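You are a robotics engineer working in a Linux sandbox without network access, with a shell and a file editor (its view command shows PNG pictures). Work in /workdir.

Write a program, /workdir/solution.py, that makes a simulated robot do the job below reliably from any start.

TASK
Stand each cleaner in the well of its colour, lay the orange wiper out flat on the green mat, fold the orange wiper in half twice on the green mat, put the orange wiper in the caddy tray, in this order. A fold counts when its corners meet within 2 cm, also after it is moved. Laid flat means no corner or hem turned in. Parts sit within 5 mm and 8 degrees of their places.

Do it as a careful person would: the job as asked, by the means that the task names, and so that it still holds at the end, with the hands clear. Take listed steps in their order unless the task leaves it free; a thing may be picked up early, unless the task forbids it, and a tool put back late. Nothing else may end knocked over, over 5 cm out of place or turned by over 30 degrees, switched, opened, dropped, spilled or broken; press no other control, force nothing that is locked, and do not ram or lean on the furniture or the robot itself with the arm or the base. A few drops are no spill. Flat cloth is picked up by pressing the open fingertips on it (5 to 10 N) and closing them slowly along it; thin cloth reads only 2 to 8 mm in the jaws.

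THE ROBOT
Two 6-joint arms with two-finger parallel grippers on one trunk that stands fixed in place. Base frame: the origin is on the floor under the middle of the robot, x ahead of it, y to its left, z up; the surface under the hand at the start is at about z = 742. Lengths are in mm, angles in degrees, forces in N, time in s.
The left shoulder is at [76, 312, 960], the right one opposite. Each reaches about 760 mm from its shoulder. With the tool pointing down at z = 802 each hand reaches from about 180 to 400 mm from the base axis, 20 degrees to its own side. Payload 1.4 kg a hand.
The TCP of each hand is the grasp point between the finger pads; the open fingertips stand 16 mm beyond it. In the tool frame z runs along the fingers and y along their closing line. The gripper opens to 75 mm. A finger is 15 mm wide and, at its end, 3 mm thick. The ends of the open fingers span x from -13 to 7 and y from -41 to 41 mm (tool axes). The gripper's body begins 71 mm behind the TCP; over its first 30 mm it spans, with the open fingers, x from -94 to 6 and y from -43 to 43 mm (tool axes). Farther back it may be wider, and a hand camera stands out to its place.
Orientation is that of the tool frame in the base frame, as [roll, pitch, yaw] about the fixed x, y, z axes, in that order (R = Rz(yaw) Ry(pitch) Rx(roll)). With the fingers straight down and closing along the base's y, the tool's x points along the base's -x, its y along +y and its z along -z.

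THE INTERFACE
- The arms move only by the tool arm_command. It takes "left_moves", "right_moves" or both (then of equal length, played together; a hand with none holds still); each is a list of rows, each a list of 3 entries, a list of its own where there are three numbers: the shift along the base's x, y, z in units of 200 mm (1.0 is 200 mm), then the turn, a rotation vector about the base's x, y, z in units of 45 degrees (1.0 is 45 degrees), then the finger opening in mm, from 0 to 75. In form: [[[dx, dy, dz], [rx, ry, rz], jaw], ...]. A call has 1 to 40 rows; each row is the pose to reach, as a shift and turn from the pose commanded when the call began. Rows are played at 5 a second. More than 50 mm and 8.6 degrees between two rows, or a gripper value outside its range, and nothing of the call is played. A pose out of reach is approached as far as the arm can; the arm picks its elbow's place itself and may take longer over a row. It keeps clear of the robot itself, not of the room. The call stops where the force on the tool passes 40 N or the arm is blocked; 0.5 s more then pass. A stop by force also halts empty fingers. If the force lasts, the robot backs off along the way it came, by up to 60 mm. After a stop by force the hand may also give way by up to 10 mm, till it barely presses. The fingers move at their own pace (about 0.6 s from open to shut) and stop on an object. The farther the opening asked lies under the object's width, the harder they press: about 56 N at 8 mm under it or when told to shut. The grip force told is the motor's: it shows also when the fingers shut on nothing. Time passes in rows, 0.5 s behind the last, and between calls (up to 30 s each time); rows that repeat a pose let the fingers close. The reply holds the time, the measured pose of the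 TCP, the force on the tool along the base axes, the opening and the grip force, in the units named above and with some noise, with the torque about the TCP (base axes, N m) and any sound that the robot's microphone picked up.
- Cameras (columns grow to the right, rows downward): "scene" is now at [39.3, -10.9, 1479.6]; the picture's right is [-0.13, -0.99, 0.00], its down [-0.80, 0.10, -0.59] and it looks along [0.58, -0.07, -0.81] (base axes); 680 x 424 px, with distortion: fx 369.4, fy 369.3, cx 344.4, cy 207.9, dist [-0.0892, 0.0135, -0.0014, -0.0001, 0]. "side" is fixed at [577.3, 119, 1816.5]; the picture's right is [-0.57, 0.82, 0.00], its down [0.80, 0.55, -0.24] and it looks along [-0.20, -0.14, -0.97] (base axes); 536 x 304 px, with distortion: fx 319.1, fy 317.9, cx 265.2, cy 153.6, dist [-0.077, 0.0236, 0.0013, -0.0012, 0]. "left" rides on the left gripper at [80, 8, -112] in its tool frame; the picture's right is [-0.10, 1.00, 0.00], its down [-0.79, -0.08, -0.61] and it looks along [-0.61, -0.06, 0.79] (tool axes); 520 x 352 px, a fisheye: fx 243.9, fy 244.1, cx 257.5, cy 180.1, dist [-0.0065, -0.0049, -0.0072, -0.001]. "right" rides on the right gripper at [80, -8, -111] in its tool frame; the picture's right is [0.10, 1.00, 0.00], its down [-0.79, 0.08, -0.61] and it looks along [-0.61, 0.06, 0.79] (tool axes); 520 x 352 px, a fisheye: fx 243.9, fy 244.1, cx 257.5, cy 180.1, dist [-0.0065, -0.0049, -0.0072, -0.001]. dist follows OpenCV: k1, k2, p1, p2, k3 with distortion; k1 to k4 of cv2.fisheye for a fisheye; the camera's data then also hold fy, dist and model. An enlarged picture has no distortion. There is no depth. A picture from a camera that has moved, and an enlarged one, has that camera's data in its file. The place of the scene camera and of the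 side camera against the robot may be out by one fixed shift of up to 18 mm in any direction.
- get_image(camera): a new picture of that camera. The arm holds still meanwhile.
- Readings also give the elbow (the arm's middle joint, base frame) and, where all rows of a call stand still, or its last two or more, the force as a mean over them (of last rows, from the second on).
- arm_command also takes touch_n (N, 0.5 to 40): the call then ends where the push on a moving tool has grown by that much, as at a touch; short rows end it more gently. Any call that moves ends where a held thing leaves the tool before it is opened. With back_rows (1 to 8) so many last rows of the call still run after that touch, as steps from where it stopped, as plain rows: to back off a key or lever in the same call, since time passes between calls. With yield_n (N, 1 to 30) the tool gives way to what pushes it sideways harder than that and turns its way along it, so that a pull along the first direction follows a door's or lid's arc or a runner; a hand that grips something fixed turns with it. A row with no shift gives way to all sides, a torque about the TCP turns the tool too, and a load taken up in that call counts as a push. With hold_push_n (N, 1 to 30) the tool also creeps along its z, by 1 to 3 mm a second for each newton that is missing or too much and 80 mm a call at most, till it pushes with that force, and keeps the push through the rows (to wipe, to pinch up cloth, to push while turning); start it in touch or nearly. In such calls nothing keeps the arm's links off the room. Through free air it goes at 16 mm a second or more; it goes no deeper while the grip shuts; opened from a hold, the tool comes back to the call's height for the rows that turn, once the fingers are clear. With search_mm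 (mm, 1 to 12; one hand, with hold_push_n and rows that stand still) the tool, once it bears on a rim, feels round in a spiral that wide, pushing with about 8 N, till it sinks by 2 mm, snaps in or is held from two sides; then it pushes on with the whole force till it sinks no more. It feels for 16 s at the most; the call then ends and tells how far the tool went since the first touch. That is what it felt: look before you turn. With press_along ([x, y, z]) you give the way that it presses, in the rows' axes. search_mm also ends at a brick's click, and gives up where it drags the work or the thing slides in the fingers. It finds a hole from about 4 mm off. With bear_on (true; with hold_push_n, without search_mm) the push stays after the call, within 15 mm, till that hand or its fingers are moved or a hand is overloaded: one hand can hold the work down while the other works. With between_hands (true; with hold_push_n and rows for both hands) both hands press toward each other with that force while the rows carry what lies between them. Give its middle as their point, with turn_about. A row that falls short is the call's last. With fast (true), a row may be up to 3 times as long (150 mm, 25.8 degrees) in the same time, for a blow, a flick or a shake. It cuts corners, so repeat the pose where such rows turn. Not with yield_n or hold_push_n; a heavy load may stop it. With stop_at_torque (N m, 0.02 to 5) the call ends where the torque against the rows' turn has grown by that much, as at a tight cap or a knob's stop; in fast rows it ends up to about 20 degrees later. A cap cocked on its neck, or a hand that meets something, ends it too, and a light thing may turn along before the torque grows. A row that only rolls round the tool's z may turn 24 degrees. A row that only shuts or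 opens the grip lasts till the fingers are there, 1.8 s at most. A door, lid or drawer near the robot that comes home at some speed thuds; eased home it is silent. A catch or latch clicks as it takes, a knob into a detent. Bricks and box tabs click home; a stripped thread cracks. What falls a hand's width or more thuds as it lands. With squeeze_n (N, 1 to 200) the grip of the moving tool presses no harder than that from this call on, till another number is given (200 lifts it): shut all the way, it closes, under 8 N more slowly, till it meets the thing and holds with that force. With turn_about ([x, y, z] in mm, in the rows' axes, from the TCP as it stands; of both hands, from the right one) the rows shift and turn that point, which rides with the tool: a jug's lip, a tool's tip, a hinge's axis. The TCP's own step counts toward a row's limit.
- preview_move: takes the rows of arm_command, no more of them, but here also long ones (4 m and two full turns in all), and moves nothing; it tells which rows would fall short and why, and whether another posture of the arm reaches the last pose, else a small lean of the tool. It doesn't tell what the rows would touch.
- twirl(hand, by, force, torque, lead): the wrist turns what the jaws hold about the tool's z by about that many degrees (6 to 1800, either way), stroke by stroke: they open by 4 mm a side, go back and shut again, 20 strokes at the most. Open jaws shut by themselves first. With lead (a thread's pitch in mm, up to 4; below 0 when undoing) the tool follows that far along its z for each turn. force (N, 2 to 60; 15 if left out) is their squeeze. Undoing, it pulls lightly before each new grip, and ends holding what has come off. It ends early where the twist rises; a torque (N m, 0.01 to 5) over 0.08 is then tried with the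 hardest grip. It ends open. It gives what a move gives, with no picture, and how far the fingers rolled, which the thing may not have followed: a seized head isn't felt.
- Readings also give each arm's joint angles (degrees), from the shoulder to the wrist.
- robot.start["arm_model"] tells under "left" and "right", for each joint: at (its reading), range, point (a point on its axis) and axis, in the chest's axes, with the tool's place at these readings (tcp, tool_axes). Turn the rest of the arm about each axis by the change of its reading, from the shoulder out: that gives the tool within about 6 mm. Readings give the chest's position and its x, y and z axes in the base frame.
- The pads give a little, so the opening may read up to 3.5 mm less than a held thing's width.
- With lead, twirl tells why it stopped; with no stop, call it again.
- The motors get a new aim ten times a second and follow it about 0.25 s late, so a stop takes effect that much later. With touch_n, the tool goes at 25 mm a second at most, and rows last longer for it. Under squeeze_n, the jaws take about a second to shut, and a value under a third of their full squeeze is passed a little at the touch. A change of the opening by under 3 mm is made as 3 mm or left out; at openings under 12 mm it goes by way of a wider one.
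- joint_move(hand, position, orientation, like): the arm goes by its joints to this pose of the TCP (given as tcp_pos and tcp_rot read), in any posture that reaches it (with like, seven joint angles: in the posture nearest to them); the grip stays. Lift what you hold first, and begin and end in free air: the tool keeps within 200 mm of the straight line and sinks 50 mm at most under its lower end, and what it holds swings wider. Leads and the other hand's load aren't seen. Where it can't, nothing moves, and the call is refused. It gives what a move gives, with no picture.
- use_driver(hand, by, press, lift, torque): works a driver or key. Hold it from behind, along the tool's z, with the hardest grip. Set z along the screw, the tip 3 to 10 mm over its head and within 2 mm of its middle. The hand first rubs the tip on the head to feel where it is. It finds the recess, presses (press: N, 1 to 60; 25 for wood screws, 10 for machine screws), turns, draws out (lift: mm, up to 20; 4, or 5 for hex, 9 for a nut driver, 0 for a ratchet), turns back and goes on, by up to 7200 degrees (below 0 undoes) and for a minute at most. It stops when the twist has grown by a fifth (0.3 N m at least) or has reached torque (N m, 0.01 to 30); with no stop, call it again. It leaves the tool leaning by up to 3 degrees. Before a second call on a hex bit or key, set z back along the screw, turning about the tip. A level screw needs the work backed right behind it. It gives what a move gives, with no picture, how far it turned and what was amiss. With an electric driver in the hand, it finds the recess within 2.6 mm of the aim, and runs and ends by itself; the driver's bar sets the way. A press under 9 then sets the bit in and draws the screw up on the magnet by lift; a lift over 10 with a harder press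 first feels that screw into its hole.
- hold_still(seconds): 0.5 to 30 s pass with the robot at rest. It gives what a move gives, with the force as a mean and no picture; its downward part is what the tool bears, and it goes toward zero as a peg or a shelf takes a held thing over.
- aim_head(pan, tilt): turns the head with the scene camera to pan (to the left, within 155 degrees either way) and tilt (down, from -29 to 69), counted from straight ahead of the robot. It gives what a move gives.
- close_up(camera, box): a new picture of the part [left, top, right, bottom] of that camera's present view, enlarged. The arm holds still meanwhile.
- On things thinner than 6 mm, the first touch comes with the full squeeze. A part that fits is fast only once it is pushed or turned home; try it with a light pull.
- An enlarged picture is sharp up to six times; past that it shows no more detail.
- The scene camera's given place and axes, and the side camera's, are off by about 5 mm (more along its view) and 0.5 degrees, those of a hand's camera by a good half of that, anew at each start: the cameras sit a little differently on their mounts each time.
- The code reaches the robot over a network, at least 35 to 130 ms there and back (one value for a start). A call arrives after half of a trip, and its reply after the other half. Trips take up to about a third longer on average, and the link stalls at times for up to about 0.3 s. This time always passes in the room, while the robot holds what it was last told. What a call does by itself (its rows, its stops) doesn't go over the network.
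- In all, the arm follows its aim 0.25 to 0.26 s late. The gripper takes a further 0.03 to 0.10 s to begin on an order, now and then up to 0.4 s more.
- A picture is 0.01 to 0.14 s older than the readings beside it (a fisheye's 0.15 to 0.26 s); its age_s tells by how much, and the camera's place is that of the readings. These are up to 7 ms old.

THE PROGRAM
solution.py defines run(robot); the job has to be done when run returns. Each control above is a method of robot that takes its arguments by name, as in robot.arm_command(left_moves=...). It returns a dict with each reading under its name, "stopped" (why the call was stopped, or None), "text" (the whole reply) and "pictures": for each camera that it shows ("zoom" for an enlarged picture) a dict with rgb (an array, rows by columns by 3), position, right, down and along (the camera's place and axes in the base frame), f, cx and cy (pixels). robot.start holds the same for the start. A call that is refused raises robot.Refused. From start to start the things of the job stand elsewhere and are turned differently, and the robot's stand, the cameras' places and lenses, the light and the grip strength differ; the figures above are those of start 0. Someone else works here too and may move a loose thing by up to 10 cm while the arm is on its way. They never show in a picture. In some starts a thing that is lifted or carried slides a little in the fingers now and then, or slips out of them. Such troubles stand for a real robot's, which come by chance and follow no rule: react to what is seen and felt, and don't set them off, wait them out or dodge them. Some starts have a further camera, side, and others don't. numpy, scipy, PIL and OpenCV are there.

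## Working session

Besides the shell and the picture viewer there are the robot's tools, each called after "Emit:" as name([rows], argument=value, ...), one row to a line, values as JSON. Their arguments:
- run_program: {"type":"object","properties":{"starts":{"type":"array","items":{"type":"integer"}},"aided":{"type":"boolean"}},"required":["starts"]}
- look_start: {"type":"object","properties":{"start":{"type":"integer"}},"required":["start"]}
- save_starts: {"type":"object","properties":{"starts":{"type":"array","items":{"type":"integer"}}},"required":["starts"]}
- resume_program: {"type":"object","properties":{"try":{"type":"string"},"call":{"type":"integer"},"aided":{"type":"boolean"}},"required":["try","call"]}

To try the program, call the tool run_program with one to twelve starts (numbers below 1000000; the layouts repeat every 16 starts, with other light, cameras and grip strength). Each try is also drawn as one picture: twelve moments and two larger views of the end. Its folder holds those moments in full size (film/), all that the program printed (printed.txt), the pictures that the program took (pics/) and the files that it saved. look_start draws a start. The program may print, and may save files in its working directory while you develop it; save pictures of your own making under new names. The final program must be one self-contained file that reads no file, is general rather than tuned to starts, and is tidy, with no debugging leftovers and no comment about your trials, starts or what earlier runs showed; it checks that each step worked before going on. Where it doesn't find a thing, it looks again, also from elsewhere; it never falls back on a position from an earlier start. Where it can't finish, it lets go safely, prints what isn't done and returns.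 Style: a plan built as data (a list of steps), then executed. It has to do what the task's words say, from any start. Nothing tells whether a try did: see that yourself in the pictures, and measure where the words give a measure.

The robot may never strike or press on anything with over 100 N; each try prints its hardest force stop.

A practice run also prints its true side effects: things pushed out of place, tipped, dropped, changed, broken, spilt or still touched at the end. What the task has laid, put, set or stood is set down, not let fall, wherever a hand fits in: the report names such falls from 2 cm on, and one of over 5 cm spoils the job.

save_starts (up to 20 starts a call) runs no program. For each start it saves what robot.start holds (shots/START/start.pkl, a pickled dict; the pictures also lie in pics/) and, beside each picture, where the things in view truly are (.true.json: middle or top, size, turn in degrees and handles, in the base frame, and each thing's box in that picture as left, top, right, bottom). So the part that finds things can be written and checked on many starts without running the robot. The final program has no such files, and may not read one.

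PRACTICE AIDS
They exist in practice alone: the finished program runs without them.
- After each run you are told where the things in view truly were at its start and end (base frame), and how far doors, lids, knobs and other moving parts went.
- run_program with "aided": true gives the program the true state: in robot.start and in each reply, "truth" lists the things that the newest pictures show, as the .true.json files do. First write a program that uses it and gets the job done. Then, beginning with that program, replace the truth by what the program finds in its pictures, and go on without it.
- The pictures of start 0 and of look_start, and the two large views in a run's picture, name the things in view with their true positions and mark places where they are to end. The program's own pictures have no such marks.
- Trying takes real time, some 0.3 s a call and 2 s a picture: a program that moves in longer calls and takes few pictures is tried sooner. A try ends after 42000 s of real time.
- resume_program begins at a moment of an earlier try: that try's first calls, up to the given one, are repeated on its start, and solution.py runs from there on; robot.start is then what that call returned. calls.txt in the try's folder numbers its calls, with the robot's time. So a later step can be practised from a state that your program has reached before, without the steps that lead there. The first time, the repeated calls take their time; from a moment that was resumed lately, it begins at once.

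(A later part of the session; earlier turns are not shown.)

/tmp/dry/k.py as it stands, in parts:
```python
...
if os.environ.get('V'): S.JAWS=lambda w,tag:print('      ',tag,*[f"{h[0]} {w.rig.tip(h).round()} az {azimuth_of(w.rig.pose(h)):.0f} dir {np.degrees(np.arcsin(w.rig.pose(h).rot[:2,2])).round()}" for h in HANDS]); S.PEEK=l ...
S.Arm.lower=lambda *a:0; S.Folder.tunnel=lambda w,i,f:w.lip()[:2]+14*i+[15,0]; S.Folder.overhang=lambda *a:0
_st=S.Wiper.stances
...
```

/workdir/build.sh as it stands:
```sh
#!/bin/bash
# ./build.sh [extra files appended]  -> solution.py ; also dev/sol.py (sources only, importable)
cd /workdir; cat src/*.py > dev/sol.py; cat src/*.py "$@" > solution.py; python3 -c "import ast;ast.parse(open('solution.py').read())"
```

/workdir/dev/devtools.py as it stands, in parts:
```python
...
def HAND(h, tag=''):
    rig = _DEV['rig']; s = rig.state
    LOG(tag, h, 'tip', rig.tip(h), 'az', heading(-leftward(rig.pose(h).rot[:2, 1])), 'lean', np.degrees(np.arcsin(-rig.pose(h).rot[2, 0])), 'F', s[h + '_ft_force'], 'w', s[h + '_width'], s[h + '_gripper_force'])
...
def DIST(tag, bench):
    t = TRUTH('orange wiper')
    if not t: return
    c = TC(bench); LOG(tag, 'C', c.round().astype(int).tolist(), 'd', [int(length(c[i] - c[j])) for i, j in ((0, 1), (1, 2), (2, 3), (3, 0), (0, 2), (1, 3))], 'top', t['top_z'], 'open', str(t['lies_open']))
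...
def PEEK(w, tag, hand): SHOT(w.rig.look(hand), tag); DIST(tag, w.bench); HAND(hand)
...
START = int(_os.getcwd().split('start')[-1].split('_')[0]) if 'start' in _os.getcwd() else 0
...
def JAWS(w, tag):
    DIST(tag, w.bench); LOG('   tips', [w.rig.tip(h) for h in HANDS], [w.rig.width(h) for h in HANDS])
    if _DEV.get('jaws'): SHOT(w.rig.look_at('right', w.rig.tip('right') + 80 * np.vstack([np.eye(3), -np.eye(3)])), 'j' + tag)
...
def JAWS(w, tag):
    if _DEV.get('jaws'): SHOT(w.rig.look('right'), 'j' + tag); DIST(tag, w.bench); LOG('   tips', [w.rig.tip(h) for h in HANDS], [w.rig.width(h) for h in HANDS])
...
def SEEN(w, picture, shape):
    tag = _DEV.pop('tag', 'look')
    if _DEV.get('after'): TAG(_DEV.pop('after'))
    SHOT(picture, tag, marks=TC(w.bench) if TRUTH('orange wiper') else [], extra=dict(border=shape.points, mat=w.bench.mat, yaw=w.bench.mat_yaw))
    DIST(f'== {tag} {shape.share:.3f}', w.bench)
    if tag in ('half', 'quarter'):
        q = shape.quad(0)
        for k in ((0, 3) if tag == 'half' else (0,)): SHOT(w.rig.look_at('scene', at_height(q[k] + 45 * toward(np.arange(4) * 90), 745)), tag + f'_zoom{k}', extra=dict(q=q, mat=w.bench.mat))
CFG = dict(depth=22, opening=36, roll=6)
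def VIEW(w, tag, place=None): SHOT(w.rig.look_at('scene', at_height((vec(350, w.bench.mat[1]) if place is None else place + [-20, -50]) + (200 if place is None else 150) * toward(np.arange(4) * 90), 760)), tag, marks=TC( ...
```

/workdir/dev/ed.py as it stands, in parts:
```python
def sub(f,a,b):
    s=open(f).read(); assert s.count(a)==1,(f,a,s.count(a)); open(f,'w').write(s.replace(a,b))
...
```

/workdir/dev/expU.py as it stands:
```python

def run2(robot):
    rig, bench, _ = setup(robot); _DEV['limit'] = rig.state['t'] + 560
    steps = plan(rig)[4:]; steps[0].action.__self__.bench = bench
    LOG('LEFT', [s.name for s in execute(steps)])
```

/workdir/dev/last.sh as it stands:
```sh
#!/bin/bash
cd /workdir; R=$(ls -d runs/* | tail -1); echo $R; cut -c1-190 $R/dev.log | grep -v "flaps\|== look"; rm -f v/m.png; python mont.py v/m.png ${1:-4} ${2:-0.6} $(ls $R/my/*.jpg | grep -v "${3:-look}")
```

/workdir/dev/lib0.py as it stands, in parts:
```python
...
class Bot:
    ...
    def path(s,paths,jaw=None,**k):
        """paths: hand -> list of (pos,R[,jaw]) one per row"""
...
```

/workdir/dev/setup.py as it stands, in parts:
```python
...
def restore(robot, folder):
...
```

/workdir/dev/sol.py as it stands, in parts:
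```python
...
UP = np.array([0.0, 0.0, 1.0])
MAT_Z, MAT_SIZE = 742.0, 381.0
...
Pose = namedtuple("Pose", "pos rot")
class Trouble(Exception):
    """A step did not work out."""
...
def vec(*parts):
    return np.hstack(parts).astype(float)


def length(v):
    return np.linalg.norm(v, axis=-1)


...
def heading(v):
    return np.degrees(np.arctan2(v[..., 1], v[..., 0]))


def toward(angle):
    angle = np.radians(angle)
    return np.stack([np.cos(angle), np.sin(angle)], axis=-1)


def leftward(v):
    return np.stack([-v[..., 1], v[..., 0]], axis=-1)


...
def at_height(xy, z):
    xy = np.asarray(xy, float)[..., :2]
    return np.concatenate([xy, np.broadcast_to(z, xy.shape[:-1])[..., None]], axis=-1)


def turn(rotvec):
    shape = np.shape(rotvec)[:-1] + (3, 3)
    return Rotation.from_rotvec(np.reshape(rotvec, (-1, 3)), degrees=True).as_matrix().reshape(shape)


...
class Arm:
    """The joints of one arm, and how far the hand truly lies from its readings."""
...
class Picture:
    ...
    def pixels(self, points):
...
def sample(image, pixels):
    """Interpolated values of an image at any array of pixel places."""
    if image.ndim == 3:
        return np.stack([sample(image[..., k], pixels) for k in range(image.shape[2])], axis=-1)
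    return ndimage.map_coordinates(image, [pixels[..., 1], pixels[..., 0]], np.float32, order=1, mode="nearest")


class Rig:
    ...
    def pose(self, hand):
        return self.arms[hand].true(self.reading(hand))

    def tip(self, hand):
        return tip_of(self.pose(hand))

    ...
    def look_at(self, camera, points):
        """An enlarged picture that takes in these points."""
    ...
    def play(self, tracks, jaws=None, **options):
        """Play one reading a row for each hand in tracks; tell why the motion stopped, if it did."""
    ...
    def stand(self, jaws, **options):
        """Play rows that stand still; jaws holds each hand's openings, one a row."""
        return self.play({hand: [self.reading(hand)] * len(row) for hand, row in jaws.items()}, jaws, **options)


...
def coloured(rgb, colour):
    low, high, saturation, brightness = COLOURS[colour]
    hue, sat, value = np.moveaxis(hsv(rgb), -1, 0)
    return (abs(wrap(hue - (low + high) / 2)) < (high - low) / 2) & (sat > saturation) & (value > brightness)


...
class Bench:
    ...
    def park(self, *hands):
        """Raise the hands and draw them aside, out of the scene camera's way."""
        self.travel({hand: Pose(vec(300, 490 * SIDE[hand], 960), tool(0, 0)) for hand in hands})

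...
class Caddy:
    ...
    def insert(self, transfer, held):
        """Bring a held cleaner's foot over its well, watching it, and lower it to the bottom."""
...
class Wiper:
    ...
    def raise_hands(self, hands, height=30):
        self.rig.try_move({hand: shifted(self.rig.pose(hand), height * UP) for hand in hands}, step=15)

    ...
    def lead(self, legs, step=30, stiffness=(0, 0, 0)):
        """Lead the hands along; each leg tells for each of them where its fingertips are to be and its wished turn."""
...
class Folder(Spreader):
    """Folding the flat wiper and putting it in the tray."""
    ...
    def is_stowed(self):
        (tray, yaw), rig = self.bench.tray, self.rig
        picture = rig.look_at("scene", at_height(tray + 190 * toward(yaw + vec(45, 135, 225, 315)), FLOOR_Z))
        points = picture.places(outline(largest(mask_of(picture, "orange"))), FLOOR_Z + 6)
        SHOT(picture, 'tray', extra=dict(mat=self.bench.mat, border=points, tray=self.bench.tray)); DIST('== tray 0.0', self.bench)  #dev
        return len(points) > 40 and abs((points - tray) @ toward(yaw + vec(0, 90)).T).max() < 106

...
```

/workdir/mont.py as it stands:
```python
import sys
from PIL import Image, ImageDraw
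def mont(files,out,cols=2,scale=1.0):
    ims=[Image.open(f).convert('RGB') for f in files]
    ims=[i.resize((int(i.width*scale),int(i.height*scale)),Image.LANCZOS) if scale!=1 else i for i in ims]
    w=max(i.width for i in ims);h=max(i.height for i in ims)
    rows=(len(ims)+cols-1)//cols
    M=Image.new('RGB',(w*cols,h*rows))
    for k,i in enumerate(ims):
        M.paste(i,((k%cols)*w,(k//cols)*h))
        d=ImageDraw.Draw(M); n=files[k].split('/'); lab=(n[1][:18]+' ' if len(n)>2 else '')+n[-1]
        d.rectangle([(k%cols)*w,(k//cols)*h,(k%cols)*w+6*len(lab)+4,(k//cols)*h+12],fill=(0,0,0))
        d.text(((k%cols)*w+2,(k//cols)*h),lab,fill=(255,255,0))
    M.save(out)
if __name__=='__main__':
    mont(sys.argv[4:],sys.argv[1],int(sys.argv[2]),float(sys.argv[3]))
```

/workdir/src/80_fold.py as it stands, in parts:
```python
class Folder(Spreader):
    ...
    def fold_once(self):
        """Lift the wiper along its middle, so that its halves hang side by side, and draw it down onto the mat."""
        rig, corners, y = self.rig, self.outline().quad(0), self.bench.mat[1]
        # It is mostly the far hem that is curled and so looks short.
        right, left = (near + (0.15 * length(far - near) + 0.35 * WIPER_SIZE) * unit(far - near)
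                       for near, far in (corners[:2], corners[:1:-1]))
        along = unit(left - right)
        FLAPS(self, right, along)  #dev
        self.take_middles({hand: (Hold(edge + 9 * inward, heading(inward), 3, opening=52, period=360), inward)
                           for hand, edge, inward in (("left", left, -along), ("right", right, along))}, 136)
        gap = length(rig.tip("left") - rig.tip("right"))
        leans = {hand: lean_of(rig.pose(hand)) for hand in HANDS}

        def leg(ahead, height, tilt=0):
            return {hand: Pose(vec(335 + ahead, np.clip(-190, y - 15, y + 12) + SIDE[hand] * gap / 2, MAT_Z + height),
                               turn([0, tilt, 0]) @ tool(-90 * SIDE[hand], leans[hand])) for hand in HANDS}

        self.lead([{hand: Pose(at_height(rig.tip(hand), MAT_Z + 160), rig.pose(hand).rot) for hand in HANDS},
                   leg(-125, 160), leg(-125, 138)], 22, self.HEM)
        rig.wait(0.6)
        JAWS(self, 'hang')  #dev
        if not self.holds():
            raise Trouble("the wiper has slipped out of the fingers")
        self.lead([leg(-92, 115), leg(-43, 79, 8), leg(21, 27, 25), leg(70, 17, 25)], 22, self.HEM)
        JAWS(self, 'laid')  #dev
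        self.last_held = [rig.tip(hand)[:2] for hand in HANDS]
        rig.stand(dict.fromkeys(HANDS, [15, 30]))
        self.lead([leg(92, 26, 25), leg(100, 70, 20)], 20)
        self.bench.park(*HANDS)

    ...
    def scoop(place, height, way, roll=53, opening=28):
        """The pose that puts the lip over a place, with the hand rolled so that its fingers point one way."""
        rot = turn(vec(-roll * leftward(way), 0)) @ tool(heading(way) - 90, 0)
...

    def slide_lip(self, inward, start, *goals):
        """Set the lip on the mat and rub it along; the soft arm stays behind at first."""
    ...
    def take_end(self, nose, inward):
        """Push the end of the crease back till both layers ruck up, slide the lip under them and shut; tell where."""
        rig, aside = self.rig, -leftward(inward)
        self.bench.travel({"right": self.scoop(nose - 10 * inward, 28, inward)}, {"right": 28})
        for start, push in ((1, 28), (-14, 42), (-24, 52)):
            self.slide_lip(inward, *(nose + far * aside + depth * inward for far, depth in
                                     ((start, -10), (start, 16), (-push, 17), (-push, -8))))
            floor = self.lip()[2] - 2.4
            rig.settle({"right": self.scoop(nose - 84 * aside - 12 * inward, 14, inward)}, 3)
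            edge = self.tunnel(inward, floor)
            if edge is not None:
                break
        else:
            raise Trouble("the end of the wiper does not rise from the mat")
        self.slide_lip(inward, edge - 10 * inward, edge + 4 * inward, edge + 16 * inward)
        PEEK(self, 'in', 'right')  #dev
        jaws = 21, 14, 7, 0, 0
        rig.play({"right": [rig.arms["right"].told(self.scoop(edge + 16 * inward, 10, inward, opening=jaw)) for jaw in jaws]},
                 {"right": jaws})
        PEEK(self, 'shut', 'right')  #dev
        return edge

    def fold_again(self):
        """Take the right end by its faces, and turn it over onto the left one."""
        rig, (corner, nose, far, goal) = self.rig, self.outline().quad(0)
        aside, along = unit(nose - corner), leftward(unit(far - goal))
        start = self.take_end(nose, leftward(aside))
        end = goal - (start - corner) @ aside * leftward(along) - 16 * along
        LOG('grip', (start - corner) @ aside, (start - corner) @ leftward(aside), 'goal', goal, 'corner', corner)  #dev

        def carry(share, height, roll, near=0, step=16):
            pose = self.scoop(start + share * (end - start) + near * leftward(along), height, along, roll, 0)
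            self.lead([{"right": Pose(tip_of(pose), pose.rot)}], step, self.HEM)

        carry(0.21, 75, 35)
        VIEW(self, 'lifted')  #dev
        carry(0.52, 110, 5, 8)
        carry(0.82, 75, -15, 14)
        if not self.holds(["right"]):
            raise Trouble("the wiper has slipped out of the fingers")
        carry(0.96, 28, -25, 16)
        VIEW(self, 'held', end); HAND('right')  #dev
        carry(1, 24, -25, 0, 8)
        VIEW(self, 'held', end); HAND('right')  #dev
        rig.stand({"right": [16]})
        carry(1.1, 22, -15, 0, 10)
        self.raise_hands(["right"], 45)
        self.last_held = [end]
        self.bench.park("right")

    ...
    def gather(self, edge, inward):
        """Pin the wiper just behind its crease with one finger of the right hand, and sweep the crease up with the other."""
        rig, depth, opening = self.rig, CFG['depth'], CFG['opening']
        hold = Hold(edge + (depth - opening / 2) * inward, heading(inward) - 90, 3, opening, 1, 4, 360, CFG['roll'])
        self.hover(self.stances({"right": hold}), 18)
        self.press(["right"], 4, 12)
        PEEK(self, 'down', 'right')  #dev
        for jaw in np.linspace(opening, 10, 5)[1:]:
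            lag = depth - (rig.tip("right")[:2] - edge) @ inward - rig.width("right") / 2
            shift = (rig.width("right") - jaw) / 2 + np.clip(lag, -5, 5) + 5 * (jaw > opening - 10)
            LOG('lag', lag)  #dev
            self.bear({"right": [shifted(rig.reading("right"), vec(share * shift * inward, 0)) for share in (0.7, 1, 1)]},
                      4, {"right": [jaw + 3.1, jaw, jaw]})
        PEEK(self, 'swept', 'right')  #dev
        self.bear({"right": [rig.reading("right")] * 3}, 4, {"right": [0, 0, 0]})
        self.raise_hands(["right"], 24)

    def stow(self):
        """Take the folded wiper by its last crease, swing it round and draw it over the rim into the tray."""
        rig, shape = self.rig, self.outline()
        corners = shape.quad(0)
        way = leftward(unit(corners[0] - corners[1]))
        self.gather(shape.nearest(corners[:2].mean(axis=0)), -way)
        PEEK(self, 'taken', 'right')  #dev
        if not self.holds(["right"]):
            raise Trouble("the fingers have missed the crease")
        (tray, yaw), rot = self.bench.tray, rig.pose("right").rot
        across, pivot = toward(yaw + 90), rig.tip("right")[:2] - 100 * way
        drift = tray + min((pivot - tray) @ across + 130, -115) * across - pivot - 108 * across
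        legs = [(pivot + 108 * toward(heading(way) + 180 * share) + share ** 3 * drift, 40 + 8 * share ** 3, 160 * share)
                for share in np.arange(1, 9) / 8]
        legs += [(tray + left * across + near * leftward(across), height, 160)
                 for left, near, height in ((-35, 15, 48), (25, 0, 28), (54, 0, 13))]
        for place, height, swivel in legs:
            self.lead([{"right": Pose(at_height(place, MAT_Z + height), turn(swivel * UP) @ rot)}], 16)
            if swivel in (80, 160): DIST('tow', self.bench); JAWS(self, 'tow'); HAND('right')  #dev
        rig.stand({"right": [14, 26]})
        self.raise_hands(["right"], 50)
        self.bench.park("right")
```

```bash
cd /workdir && dev/last.sh 6 0.55 'look\|over.jpg\|zoom' | grep -v "tow C\|az 1[56]"
```

```text
runs/069_start77
[8 t209] lip [ 419.5 -326.4  746.3] [ 420.8 -320.9] [0.7, -6.2, 6.2]
[9 t210] lip [ 419.9 -317.9  746.5] [ 420.8 -320.9] [3.0, -8.4, 5.8]
[10 t212] lip [ 404.2 -314.4  746. ] [ 391.8 -319.8] [5.6, -3.8, 4.9]
[11 t213] lip [ 392.8 -316.6  745.9] [ 391.8 -319.8] [5.8, -2.6, 4.2]
[12 t215] lip [ 380.4 -342.9  746.1] [ 391.6 -344.8] [-0.6, 4.4, 4.2]
[13 t216] lip [ 385.3 -344.8  746.3] [ 391.6 -344.8] [-4.6, 2.5, 4.2]
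[18 t220] tunnel [ 6.7 16.5  9.1] 8.9 8.9
[18 t220] tunnel C [[278, -34, 744], [282, -40, 743], [275, -336, 744], [278, -329, 747]] d [7, 296, 8, 295, 302, 289] top 758.0 open 0.5
[21 t225] lip [ 341.2 -329.9  746.5] [ 342.2 -328.3] [0.6, -8.7, 9.1]
[22 t226] lip [ 342.1 -316.4  747. ] [ 342.3 -316.3] [1.3, -5.0, 5.2]
[23 t226] in C [[278, -34, 744], [282, -40, 743], [280, -337, 743], [278, -328, 745]] d [7, 297, 9, 294, 303, 288] top 768.0 open 0.5
[23 t226]  right tip [ 339.3 -309.   759.9] az -1.6 lean -0.7 F [1.3, -5.0, 5.2] w 29.4 0.0
[25 t228] shut C [[278, -36, 743], [282, -40, 743], [286, -335, 743], [278, -330, 751]] d [5, 295, 12, 294, 299, 290] top 763.0 open 0.5
[25 t228]  right tip [ 341.3 -314.4  751.9] az 0.1 lean 0.6 F [-0.4, 1.1, 2.3] w 3.0 24.9
[25 t228] grip 70.5 4.2 goal [274.9 -36.2] corner [ 271.6 -336. ]
[27 t230] lifted C [[278, -36, 743], [282, -40, 743], [298, -311, 802], [284, -306, 810]] d [5, 277, 16, 278, 281, 274] top 835.0 open 0.44
[31 t237] held C [[278, -36, 743], [282, -40, 743], [269, -74, 788], [265, -42, 771]] d [5, 57, 36, 31, 59, 32] top 790.0 open 0.26
[31 t237]  right tip [324.9 -64.1 772.5] az -1.9 lean -0.5 F [-2.9, -2.7, 1.3] w 3.0 25.1
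[33 t239] held C [[279, -35, 744], [282, -40, 743], [281, -54, 781], [281, -23, 769]] d [5, 40, 33, 27, 41, 31] top 786.0 open 0.25
[33 t239]  right tip [340.2 -52.5 767.7] az -1.8 lean -0.4 F [-3.5, -3.4, 0.6] w 3.3 25.4
[38 t251] == quarter 0.260 C [[278, -35, 744], [282, -40, 743], [276, -20, 751], [277, -18, 744]] d [6, 22, 7, 17, 16, 22] top 761.0 open 0.28
[39 t251] quarter? [145.9 156.  149.9 153.4] [3.8 0.8 7.8 2.8]
[45 t259] down C [[278, -35, 744], [282, -40, 743], [276, -20, 751], [277, -18, 744]] d [6, 22, 7, 17, 16, 22] top 761.0 open 0.28
[45 t259]  right tip [ 343.6 -168.1  749.6] az 0.3 lean 3.7 F [0.5, -0.6, 4.2] w 36.3 0.2
[45 t259] lag -1.0
[46 t261] lag -1.2
[47 t262] lag -0.9
[48 t263] lag 1.1
[49 t265]   stop: stopped in row 3 (right hand): the held thing left the tool; the commanded pose is now the measured one
[50 t265] swept C [[278, -36, 744], [282, -40, 743], [278, -26, 753], [278, -23, 745]] d [5, 17, 8, 13, 13, 17] top 770.0 open 0.26
[50 t265]  right tip [ 342.2 -161.8  750.8] az 0.5 lean 3.6 F [0.1, -0.4, 2.7] w 9.6 4.0
[53 t272] taken C [[279, -38, 744], [282, -40, 743], [280, -33, 753], [280, -30, 747]] d [3, 12, 6, 8, 10, 10] top 787.0 open 0.24
[53 t272]  right tip [ 342.  -162.2  771.6] az 0.5 lean 3.5 F [-1.1, 0.8, -1.5] w 2.7 21.7
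[57 t278]  right tip [442.7 -66.6 783.1] az 80.4 lean 3.6 F [-3.6, -3.6, 0.4] w 2.7 21.6
[69 t300] == tray 0.0 C [[294, 38, 768], [300, 47, 762], [302, 36, 784], [297, 32, 781]] d [12, 24, 7, 14, 18, 24] top 785.0 open 0.16
```

View /workdir/v/m.png

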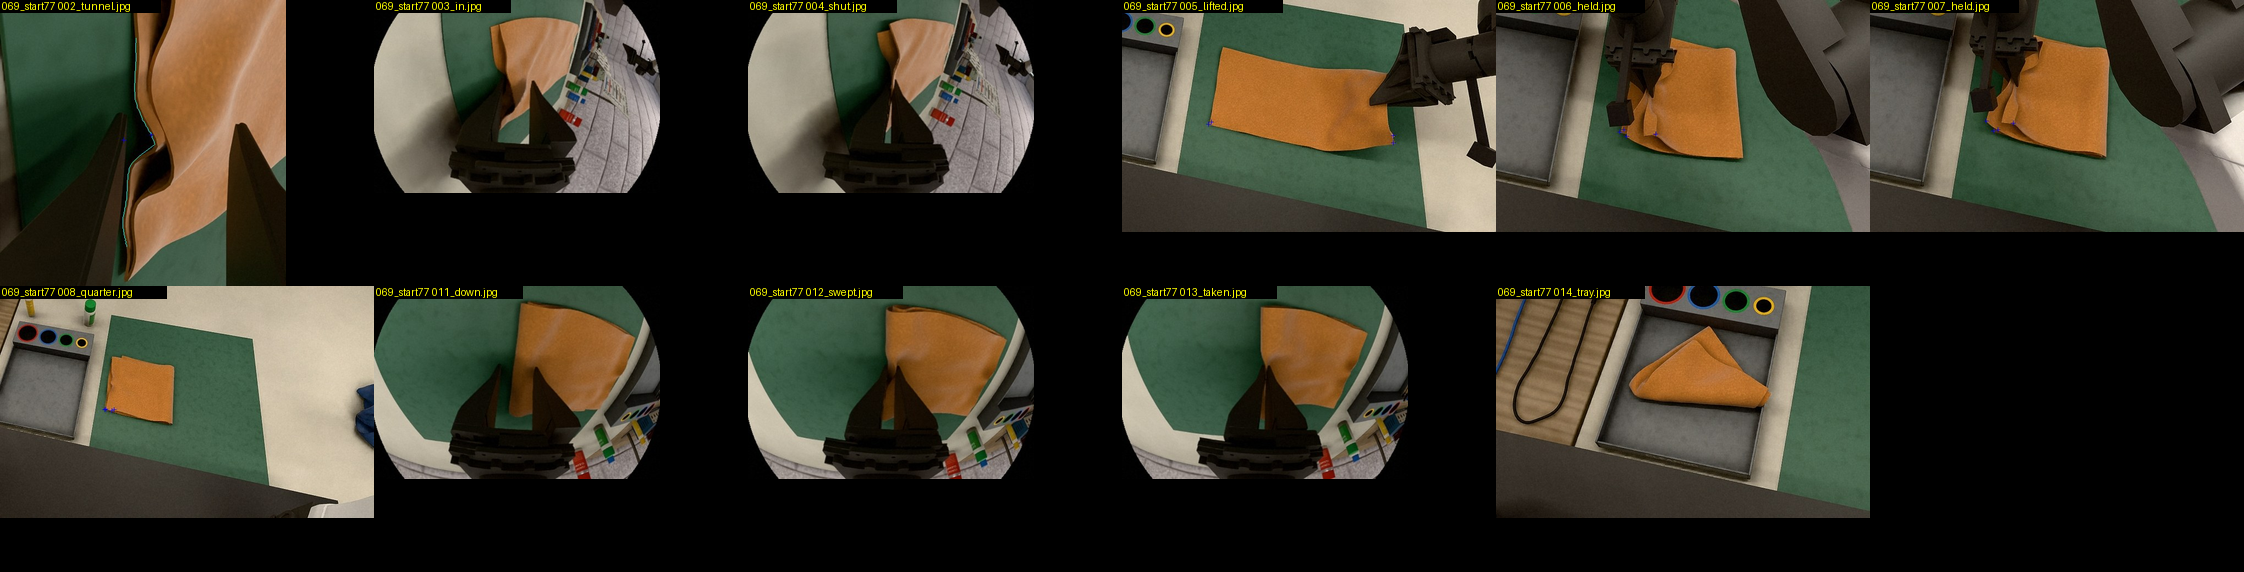

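```bash
cd /workdir && grep "tow C\|az 1[56]" runs/069_start77/dev.log | cut -c1-170; ls runs/069_start77/film/; python mont.py v/m.png 3 0.9 $(ls runs/069_start77/film/* | tail -6 | head -3)
```

```text
[57 t278] tow C [[327, -117, 745], [330, -115, 743], [324, -114, 753], [321, -114, 748]] d [4, 11, 5, 7, 9, 10] top 795.0 open 0.21
[61 t285] tow C [[336, -107, 755], [338, -103, 760], [334, -102, 744], [338, -104, 746]] d [6, 16, 4, 9, 12, 14] top 792.0 open 0.15
[61 t285]  right tip [294.5  20.8 786.8] az 160.7 lean 3.8 F [2.8, 3.8, -0.4] w 2.7 21.4
[62 t287] tow C [[290, -32, 757], [295, -23, 755], [282, -42, 766], [281, -42, 761]] d [10, 25, 5, 14, 15, 24] top 796.0 open 0.15
[62 t287]  right tip [282.1 103.8 792.2] az 161.3 lean 7.0 F [-2.1, -3.9, 0.1] w 2.4 20.7
[63 t289] tow C [[286, 24, 782], [297, 35, 780], [282, 18, 795], [279, 16, 788]] d [15, 27, 7, 12, 14, 27] top 796.0 open 0.16
[63 t289]  right tip [294.9 161.1 771.5] az 160.9 lean 8.5 F [-2.8, -5.9, 1.0] w 2.7 20.8
[64 t290] tow C [[296, 40, 770], [302, 49, 763], [306, 38, 784], [302, 33, 781]] d [12, 24, 7, 14, 17, 24] top 786.0 open 0.15
[64 t290]  right tip [292.3 182.4 757.8] az 160.0 lean 6.5 F [-0.6, -1.0, 10.1] w 2.7 20.8
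00_158s.png
01_166s.png
02_176s.png
03_198s.png
04_198s.png
05_209s.png
06_220s.png
07_233s.png
08_246s.png
09_273s.png
10_289s.png
11_300s.png
```

View /workdir/v/m.png

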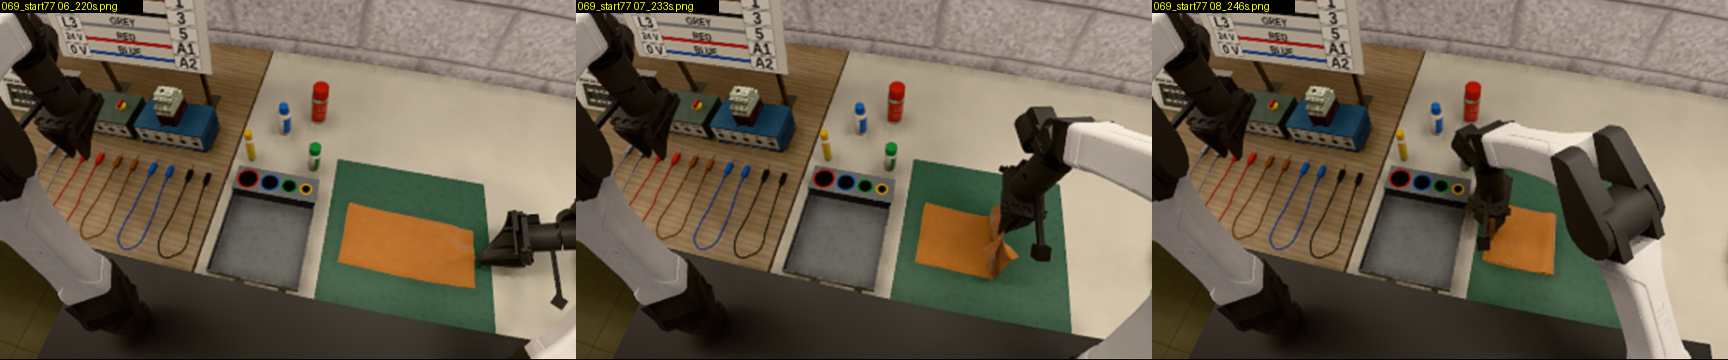

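```bash
cd /workdir
cat > dev/expX.py <<'EOF'

def run2(robot):
    rig, bench, _ = restore(robot, f'/workdir/runs/059_start{START}'); self = Folder(bench); h = 'right'; rig.jaw[h] = 0
    way = vec(0, -1); L, RHO, H = 112, 12, 16
    (tray, yaw), rot = self.bench.tray, rig.pose(h).rot
    across, pivot = toward(yaw + 90), rig.tip(h)[:2] - (L - 35) * way + RHO * leftward(way)
    legs = [(pivot + L * toward(heading(way) + a) - RHO * toward(heading(way) + a + 90), H + 25 * max(a - 140, 0) / 50, min(a, 165)) for a in np.arange(0, 9) * 24]
    legs += [(tray + left * across + [dx, 0], height, 165) for dx, left, height in ((20, -110, 45), (0, -35, 48), (0, 25, 28), (0, 54, 13))]
    for k, (place, height, a) in enumerate(legs):
        self.lead([{h: Pose(at_height(place, MAT_Z + height), turn(a * UP) @ rot)}], 16)
        if k in (2, 4, 5, 6, 7, 8, 9): VIEW(self, 'tow', pivot + [20, 70]); HAND(h)
    rig.stand({h: [14, 26]}); self.raise_hands([h], 50); self.bench.park(h); self.is_stowed()
EOF
./build.sh dev/devtools.py dev/setup.py dev/expX.py; sed -n 153,160p runs/069_start77/calls.txt | cut -c1-100
```

```text
153 263.2 s arm_command
154 264.6 s arm_command
155 264.7 s get_image
156 270.7 s arm_command
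157 271.8 s arm_command
158 271.9 s get_image
159 273.4 s arm_command
160 274.8 s arm_command
```

Emit:
resume_program(try="069_start77", call=156, aided=true)

```text
start 77: the program ran to its end; ended at 306 s after 28 calls; force stops 0; side effects: none; picture: runs/070_start77/film.png
truly, at the start (base frame, mm): contact cleaner can middle [674.0, 68.0, 802.0], turned -38.0 degrees; alcohol bottle middle [613.0, 153.0, 790.0], turned 20.0 degrees; swab tube middle [512.0, 53.0, 785.0], turned 20.0 degrees; grease pen middle [504.0, 214.0, 795.0], turned -81.0 degrees; orange wiper middle [313.0, -187.0, 757.0], its own corners [[402.0, -110.0, 745.0], [382.0, -196.0, 743.0], [289.0, -248.0, 743.0], [199.0, -129.0, 743.0]], 36% lying open; green mat top [360.0, -195.0, 742.0], turned 90.0 degrees; caddy tray top [294.0, 130.0, 744.0], turned 90.0 degrees; blue lead middle [294.0, 433.0, 743.0]; brown lead middle [294.0, 535.0, 743.0]; black lead middle [294.0, 331.0, 743.0]; blue plug middle [422.0, 457.0, 746.0], turned -90.0 degrees; blue plug middle [422.0, 409.0, 746.0], turned -90.0 degrees; brown plug middle [422.0, 511.0, 746.0], turned -90.0 degrees; black plug middle [422.0, 355.0, 746.0], turned -90.0 degrees; brown plug middle [422.0, 559.0, 746.0], turned -90.0 degrees; black plug middle [422.0, 307.0, 746.0], turned -90.0 degrees
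truly, at the end (base frame, mm): contact cleaner can middle [674.0, 68.0, 802.0], turned -38.0 degrees; alcohol bottle middle [613.0, 153.0, 790.0], turned 20.0 degrees; swab tube middle [512.0, 53.0, 785.0], turned 20.0 degrees; grease pen middle [504.0, 214.0, 795.0], turned -81.0 degrees; orange wiper middle [286.0, 113.0, 749.0], its own corners [[344.0, 34.0, 746.0], [343.0, 34.0, 745.0], [343.0, 37.0, 754.0], [341.0, 34.0, 752.0]], 26% lying open; green mat top [360.0, -195.0, 742.0], turned 90.0 degrees; caddy tray top [294.0, 130.0, 744.0], turned 90.0 degrees; brown lead middle [294.0, 535.0, 743.0]; blue lead middle [294.0, 433.0, 743.0]; brown plug middle [422.0, 511.0, 746.0], turned -90.0 degrees; blue plug middle [422.0, 457.0, 746.0], turned -90.0 degrees; brown plug middle [422.0, 559.0, 746.0], turned -90.0 degrees; blue plug middle [422.0, 409.0, 746.0], turned -90.0 degrees; black lead middle [294.0, 331.0, 743.0]; black plug middle [422.0, 355.0, 746.0], turned -90.0 degrees; blue work t-shirt middle [374.0, -716.0, 786.0], its own corners (two of the hem, then the upper outer ends) [[473.0, -759.0, 742.0], [440.0, -740.0, 741.0], [471.0, -676.0, 770.0], [470.0, -691.0, 744.0]], the middle of its top edge [315.0, -695.0, 819.0], 12% lying open
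```

```bash
cd /workdir && dev/last.sh 4 0.6 'look\|over.jpg\|zoom'
```

```text
runs/070_start77
[4 t276] tow C [[293, -121, 744], [295, -120, 743], [296, -122, 754], [293, -117, 749]] d [2, 11, 7, 6, 10, 7] top 776.0 open 0.24
[4 t276]  right tip [ 429.  -169.6  758.4] az 48.4 lean 3.3 F [-2.4, -1.1, -0.5] w 2.7 20.7
[7 t279] tow C [[338, -156, 744], [339, -154, 743], [342, -155, 754], [337, -153, 749]] d [2, 11, 7, 5, 10, 6] top 776.0 open 0.24
[7 t279]  right tip [465.4 -85.5 757.5] az 96.4 lean 3.8 F [-3.8, -2.2, 1.2] w 2.7 21.0
[9 t282] tow C [[370, -155, 744], [370, -153, 743], [373, -153, 754], [368, -154, 749]] d [2, 11, 7, 5, 10, 6] top 792.0 open 0.24
[9 t282]  right tip [459.  -40.2 758.8] az 122.2 lean 17.5 F [-4.6, -3.1, 1.6] w 2.7 21.2
[11 t284] tow C [[389, -144, 744], [388, -143, 743], [392, -141, 754], [386, -144, 749]] d [1, 11, 8, 5, 10, 6] top 799.0 open 0.23
[11 t284]  right tip [431.3  -5.9 758.1] az 132.8 lean 33.7 F [4.6, -0.2, 2.2] w 2.7 21.2
[13 t286] tow C [[405, -107, 744], [403, -106, 743], [406, -103, 754], [402, -107, 748]] d [2, 11, 8, 5, 10, 5] top 804.0 open 0.22
[13 t286]  right tip [386.8  27.  772. ] az 132.1 lean 31.3 F [1.7, -0.1, 0.4] w 2.7 21.3
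[15 t290] tow C [[410, -86, 744], [408, -86, 743], [410, -82, 754], [407, -87, 749]] d [2, 11, 7, 5, 10, 6] top 796.0 open 0.21
[15 t290]  right tip [341.3  27.9 785. ] az 165.2 lean 0.5 F [-1.9, -3.1, 0.8] w 2.4 19.9
[17 t291] tow C [[409, -66, 744], [407, -66, 743], [408, -62, 754], [406, -67, 749]] d [2, 11, 7, 5, 10, 6] top 803.0 open 0.21
[17 t291]  right tip [316.3  27.9 787.4] az 166.1 lean 3.0 F [0.5, 0.4, -0.3] w 2.4 20.2
[25 t306] == tray 0.0 C [[345, 42, 746], [344, 42, 745], [344, 45, 754], [342, 42, 752]] d [1, 9, 4, 6, 8, 7] top 765.0 open 0.26
```

View /workdir/v/m.png

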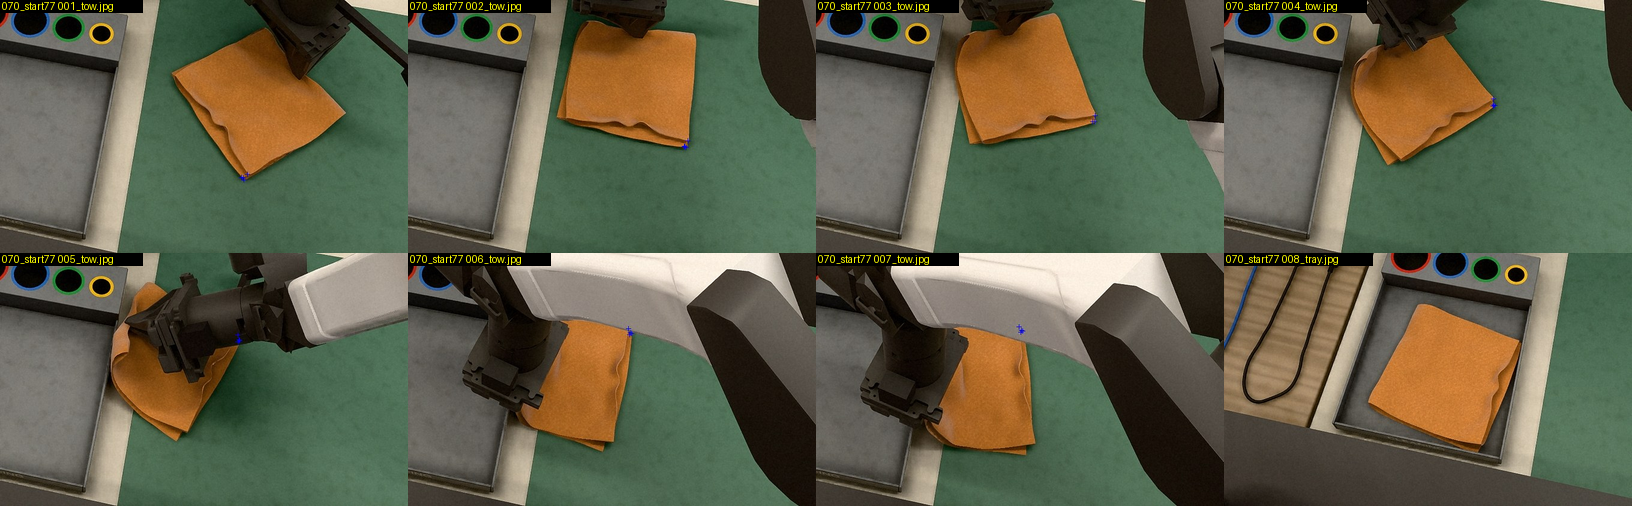

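```bash
cd /workdir
python - <<'EOF'
import sys; sys.path.insert(0,'dev')
from ed import *
f='src/80_fold.py'
s=open(f).read()
a=s.index("        self.slide_lip(inward, edge - 10 * inward"); b=s.index("        PEEK(self, 'shut', 'right')")
s=s[:a]+'''        self.slide_lip(inward, edge - 9 * inward, edge + 7 * inward)
        PEEK(self, 'in', 'right')  #dev
        # The cloth clings to the pad, so the lip lifts it and then slips in deeper along its own slope.
        rows = [(8, 7, 28), (8, 13, 28), (8, 13, 28), (13, 9, 28), (18, 5, 28), (18, 5, 28),
                (18, 7, 21), (18, 10, 14), (18, 10, 7), (18, 10, 0), (18, 10, 0)]
        track = [self.scoop(edge + depth * inward, floor - MAT_Z + height, inward, opening=jaw) for depth, height, jaw in rows]
        rig.play({"right": list(map(rig.arms["right"].told, track))}, {"right": [jaw for _, _, jaw in rows]})
'''+s[b:]
a=s.index("        across, pivot = toward(yaw + 90)"); b=s.index("        for place, height, swivel in legs:")
s=s[:a]+'''        across, grip = toward(yaw + 90), rig.tip("right")[:2]
        pivot = grip + max(grip[1] - self.bench.mat[1] - 58, -100) * way + 12 * leftward(way)
        legs = [(pivot + 113 * toward(heading(way) + swivel - 6), 16, min(swivel, 165)) for swivel in range(0, 193, 24)]
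        legs += [(tray + left * across + near * leftward(across), height, 165)
                 for left, near, height in ((-135, 8, 40), (-35, 12, 48), (30, 4, 28), (66, 0, 14))]
'''+s[b:]
s=s.replace('''        self.raise_hands(["right"], 24)
''','''        self.raise_hands(["right"], 12)
''').replace("if swivel in (80, 160): DIST('tow', self.bench); JAWS(self, 'tow'); HAND('right')","if swivel == 120 or height > 16: VIEW(self, 'tow', pivot + [0, 70 + 3 * height]); JAWS(self, 'tow'); HAND('right')")
s=s.replace("* leftward(along) - 16 * along","* leftward(along) - 17 * along")
s=s.replace('''        VIEW(self, 'lifted')  #dev
''','''        VIEW(self, 'lifted')  #dev
        if self.covers(corner + 12 * (aside + along)):
            carry(0.07, 12, 50)
            rig.stand({"right": [14, 28]})
            carry(-0.06, 22, 50)
            raise Trouble("the fingers have not lifted both layers")
''')
s=s.replace('''    def fold_again(self):''','''    def covers(self, place):
        """Whether the wiper is seen at a place of the mat."""
        ring = at_height(place + 5 * toward(np.arange(0, 360, 30)), MAT_Z + 2)
        picture = self.rig.look_at("scene", ring)
        return coloured(sample(picture.rgb, picture.pixels(ring)), "orange").mean() > 0.5

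    def fold_again(self):''')
s=s.replace("vec(335 + ahead, np.clip","vec(333 + ahead, np.clip").replace("leg(21, 27, 25), leg(70, 17, 25)], 22","leg(21, 27, 25), leg(run, 17, 25)], 22").replace("leg(92, 26, 25), leg(100, 70, 20)","leg(run + 22, 26, 25), leg(run + 30, 70, 20)").replace('''        gap = length(rig.tip("left") - rig.tip("right"))
''','''        gap, run = length(rig.tip("left") - rig.tip("right")), np.clip(self.bench.tray[0][0] - 245, 52, 70)
''')
open(f,'w').write(s)
sub('/tmp/dry/k.py',"S.Arm.lower=lambda *a:0;","S.Arm.lower=lambda *a:0; S.Folder.covers=lambda *a:False;")
sub('dev/devtools.py',"else (0,))","else (3,))")
EOF
./build.sh dev/devtools.py dev/setup.py dev/expU.py && (cd /tmp/dry && python k.py fold1 fold2 stow); python mont.py v/m.png 3 0.8 runs/067_start77/my/*zoom*.jpg
```

```text
(360, -95)
   fold1 30 s cpu 2 room/clear/gap/limb/tilt [  9  34  76  13 -25]     
   fold2 34 s cpu 1 room/clear/gap/limb/tilt [  4  27  99  99 -53]     r[ 336 -261  768]
   stow 42 s cpu 2 room/clear/gap/limb/tilt [  5  13  99  62 -28]     
(410, -245)
   fold1 31 s cpu 2 room/clear/gap/limb/tilt [  9  26  90  54 -25]     
   fold2 34 s cpu 1 room/clear/gap/limb/tilt [  1  21  99  99 -53] r[ 420 -382  782]    r[ 344 -381  767]
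   stow 41 s cpu 1 room/clear/gap/limb/tilt [  9   8  99  99 -10]  r[343 145 755]   
(360, -245)
   fold1 30 s cpu 2 room/clear/gap/limb/tilt [  9  21  93  67 -25]     
   fold2 34 s cpu 1 room/clear/gap/limb/tilt [  1  21  99  99 -53] r[ 420 -382  782]    r[ 344 -381  767]
   stow 42 s cpu 2 room/clear/gap/limb/tilt [  7   8  99  99 -15]  r[293 145 755]   
(360, -45)
   fold1 29 s cpu 2 room/clear/gap/limb/tilt [  9  21  82  12 -25]     
   fold2 34 s cpu 1 room/clear/gap/limb/tilt [  4  40  99  99 -53]     r[ 336 -211  768]
   stow 43 s cpu 2 room/clear/gap/limb/tilt [ 10   4  99  49 -44]  r[293 345 799]   
(360, -195)
   fold1 30 s cpu 2 room/clear/gap/limb/tilt [  1  26  69   8 -25] l[389 -24 786]    
   fold2 34 s cpu 1 room/clear/gap/limb/tilt [  7  26  99  99 -53]     r[ 344 -338  767]
   stow 41 s cpu 2 room/clear/gap/limb/tilt [  9  11  99  98 -12]  r[293 195 755]   
(410, -145)
   fold1 30 s cpu 2 room/clear/gap/limb/tilt [  9  26  84  24 -25]     
   fold2 34 s cpu 1 room/clear/gap/limb/tilt [  9  19  99  99 -53]     r[ 336 -311  768]
   stow 41 s cpu 1 room/clear/gap/limb/tilt [  9  12  99  93 -21]  r[343 245 755]   
```

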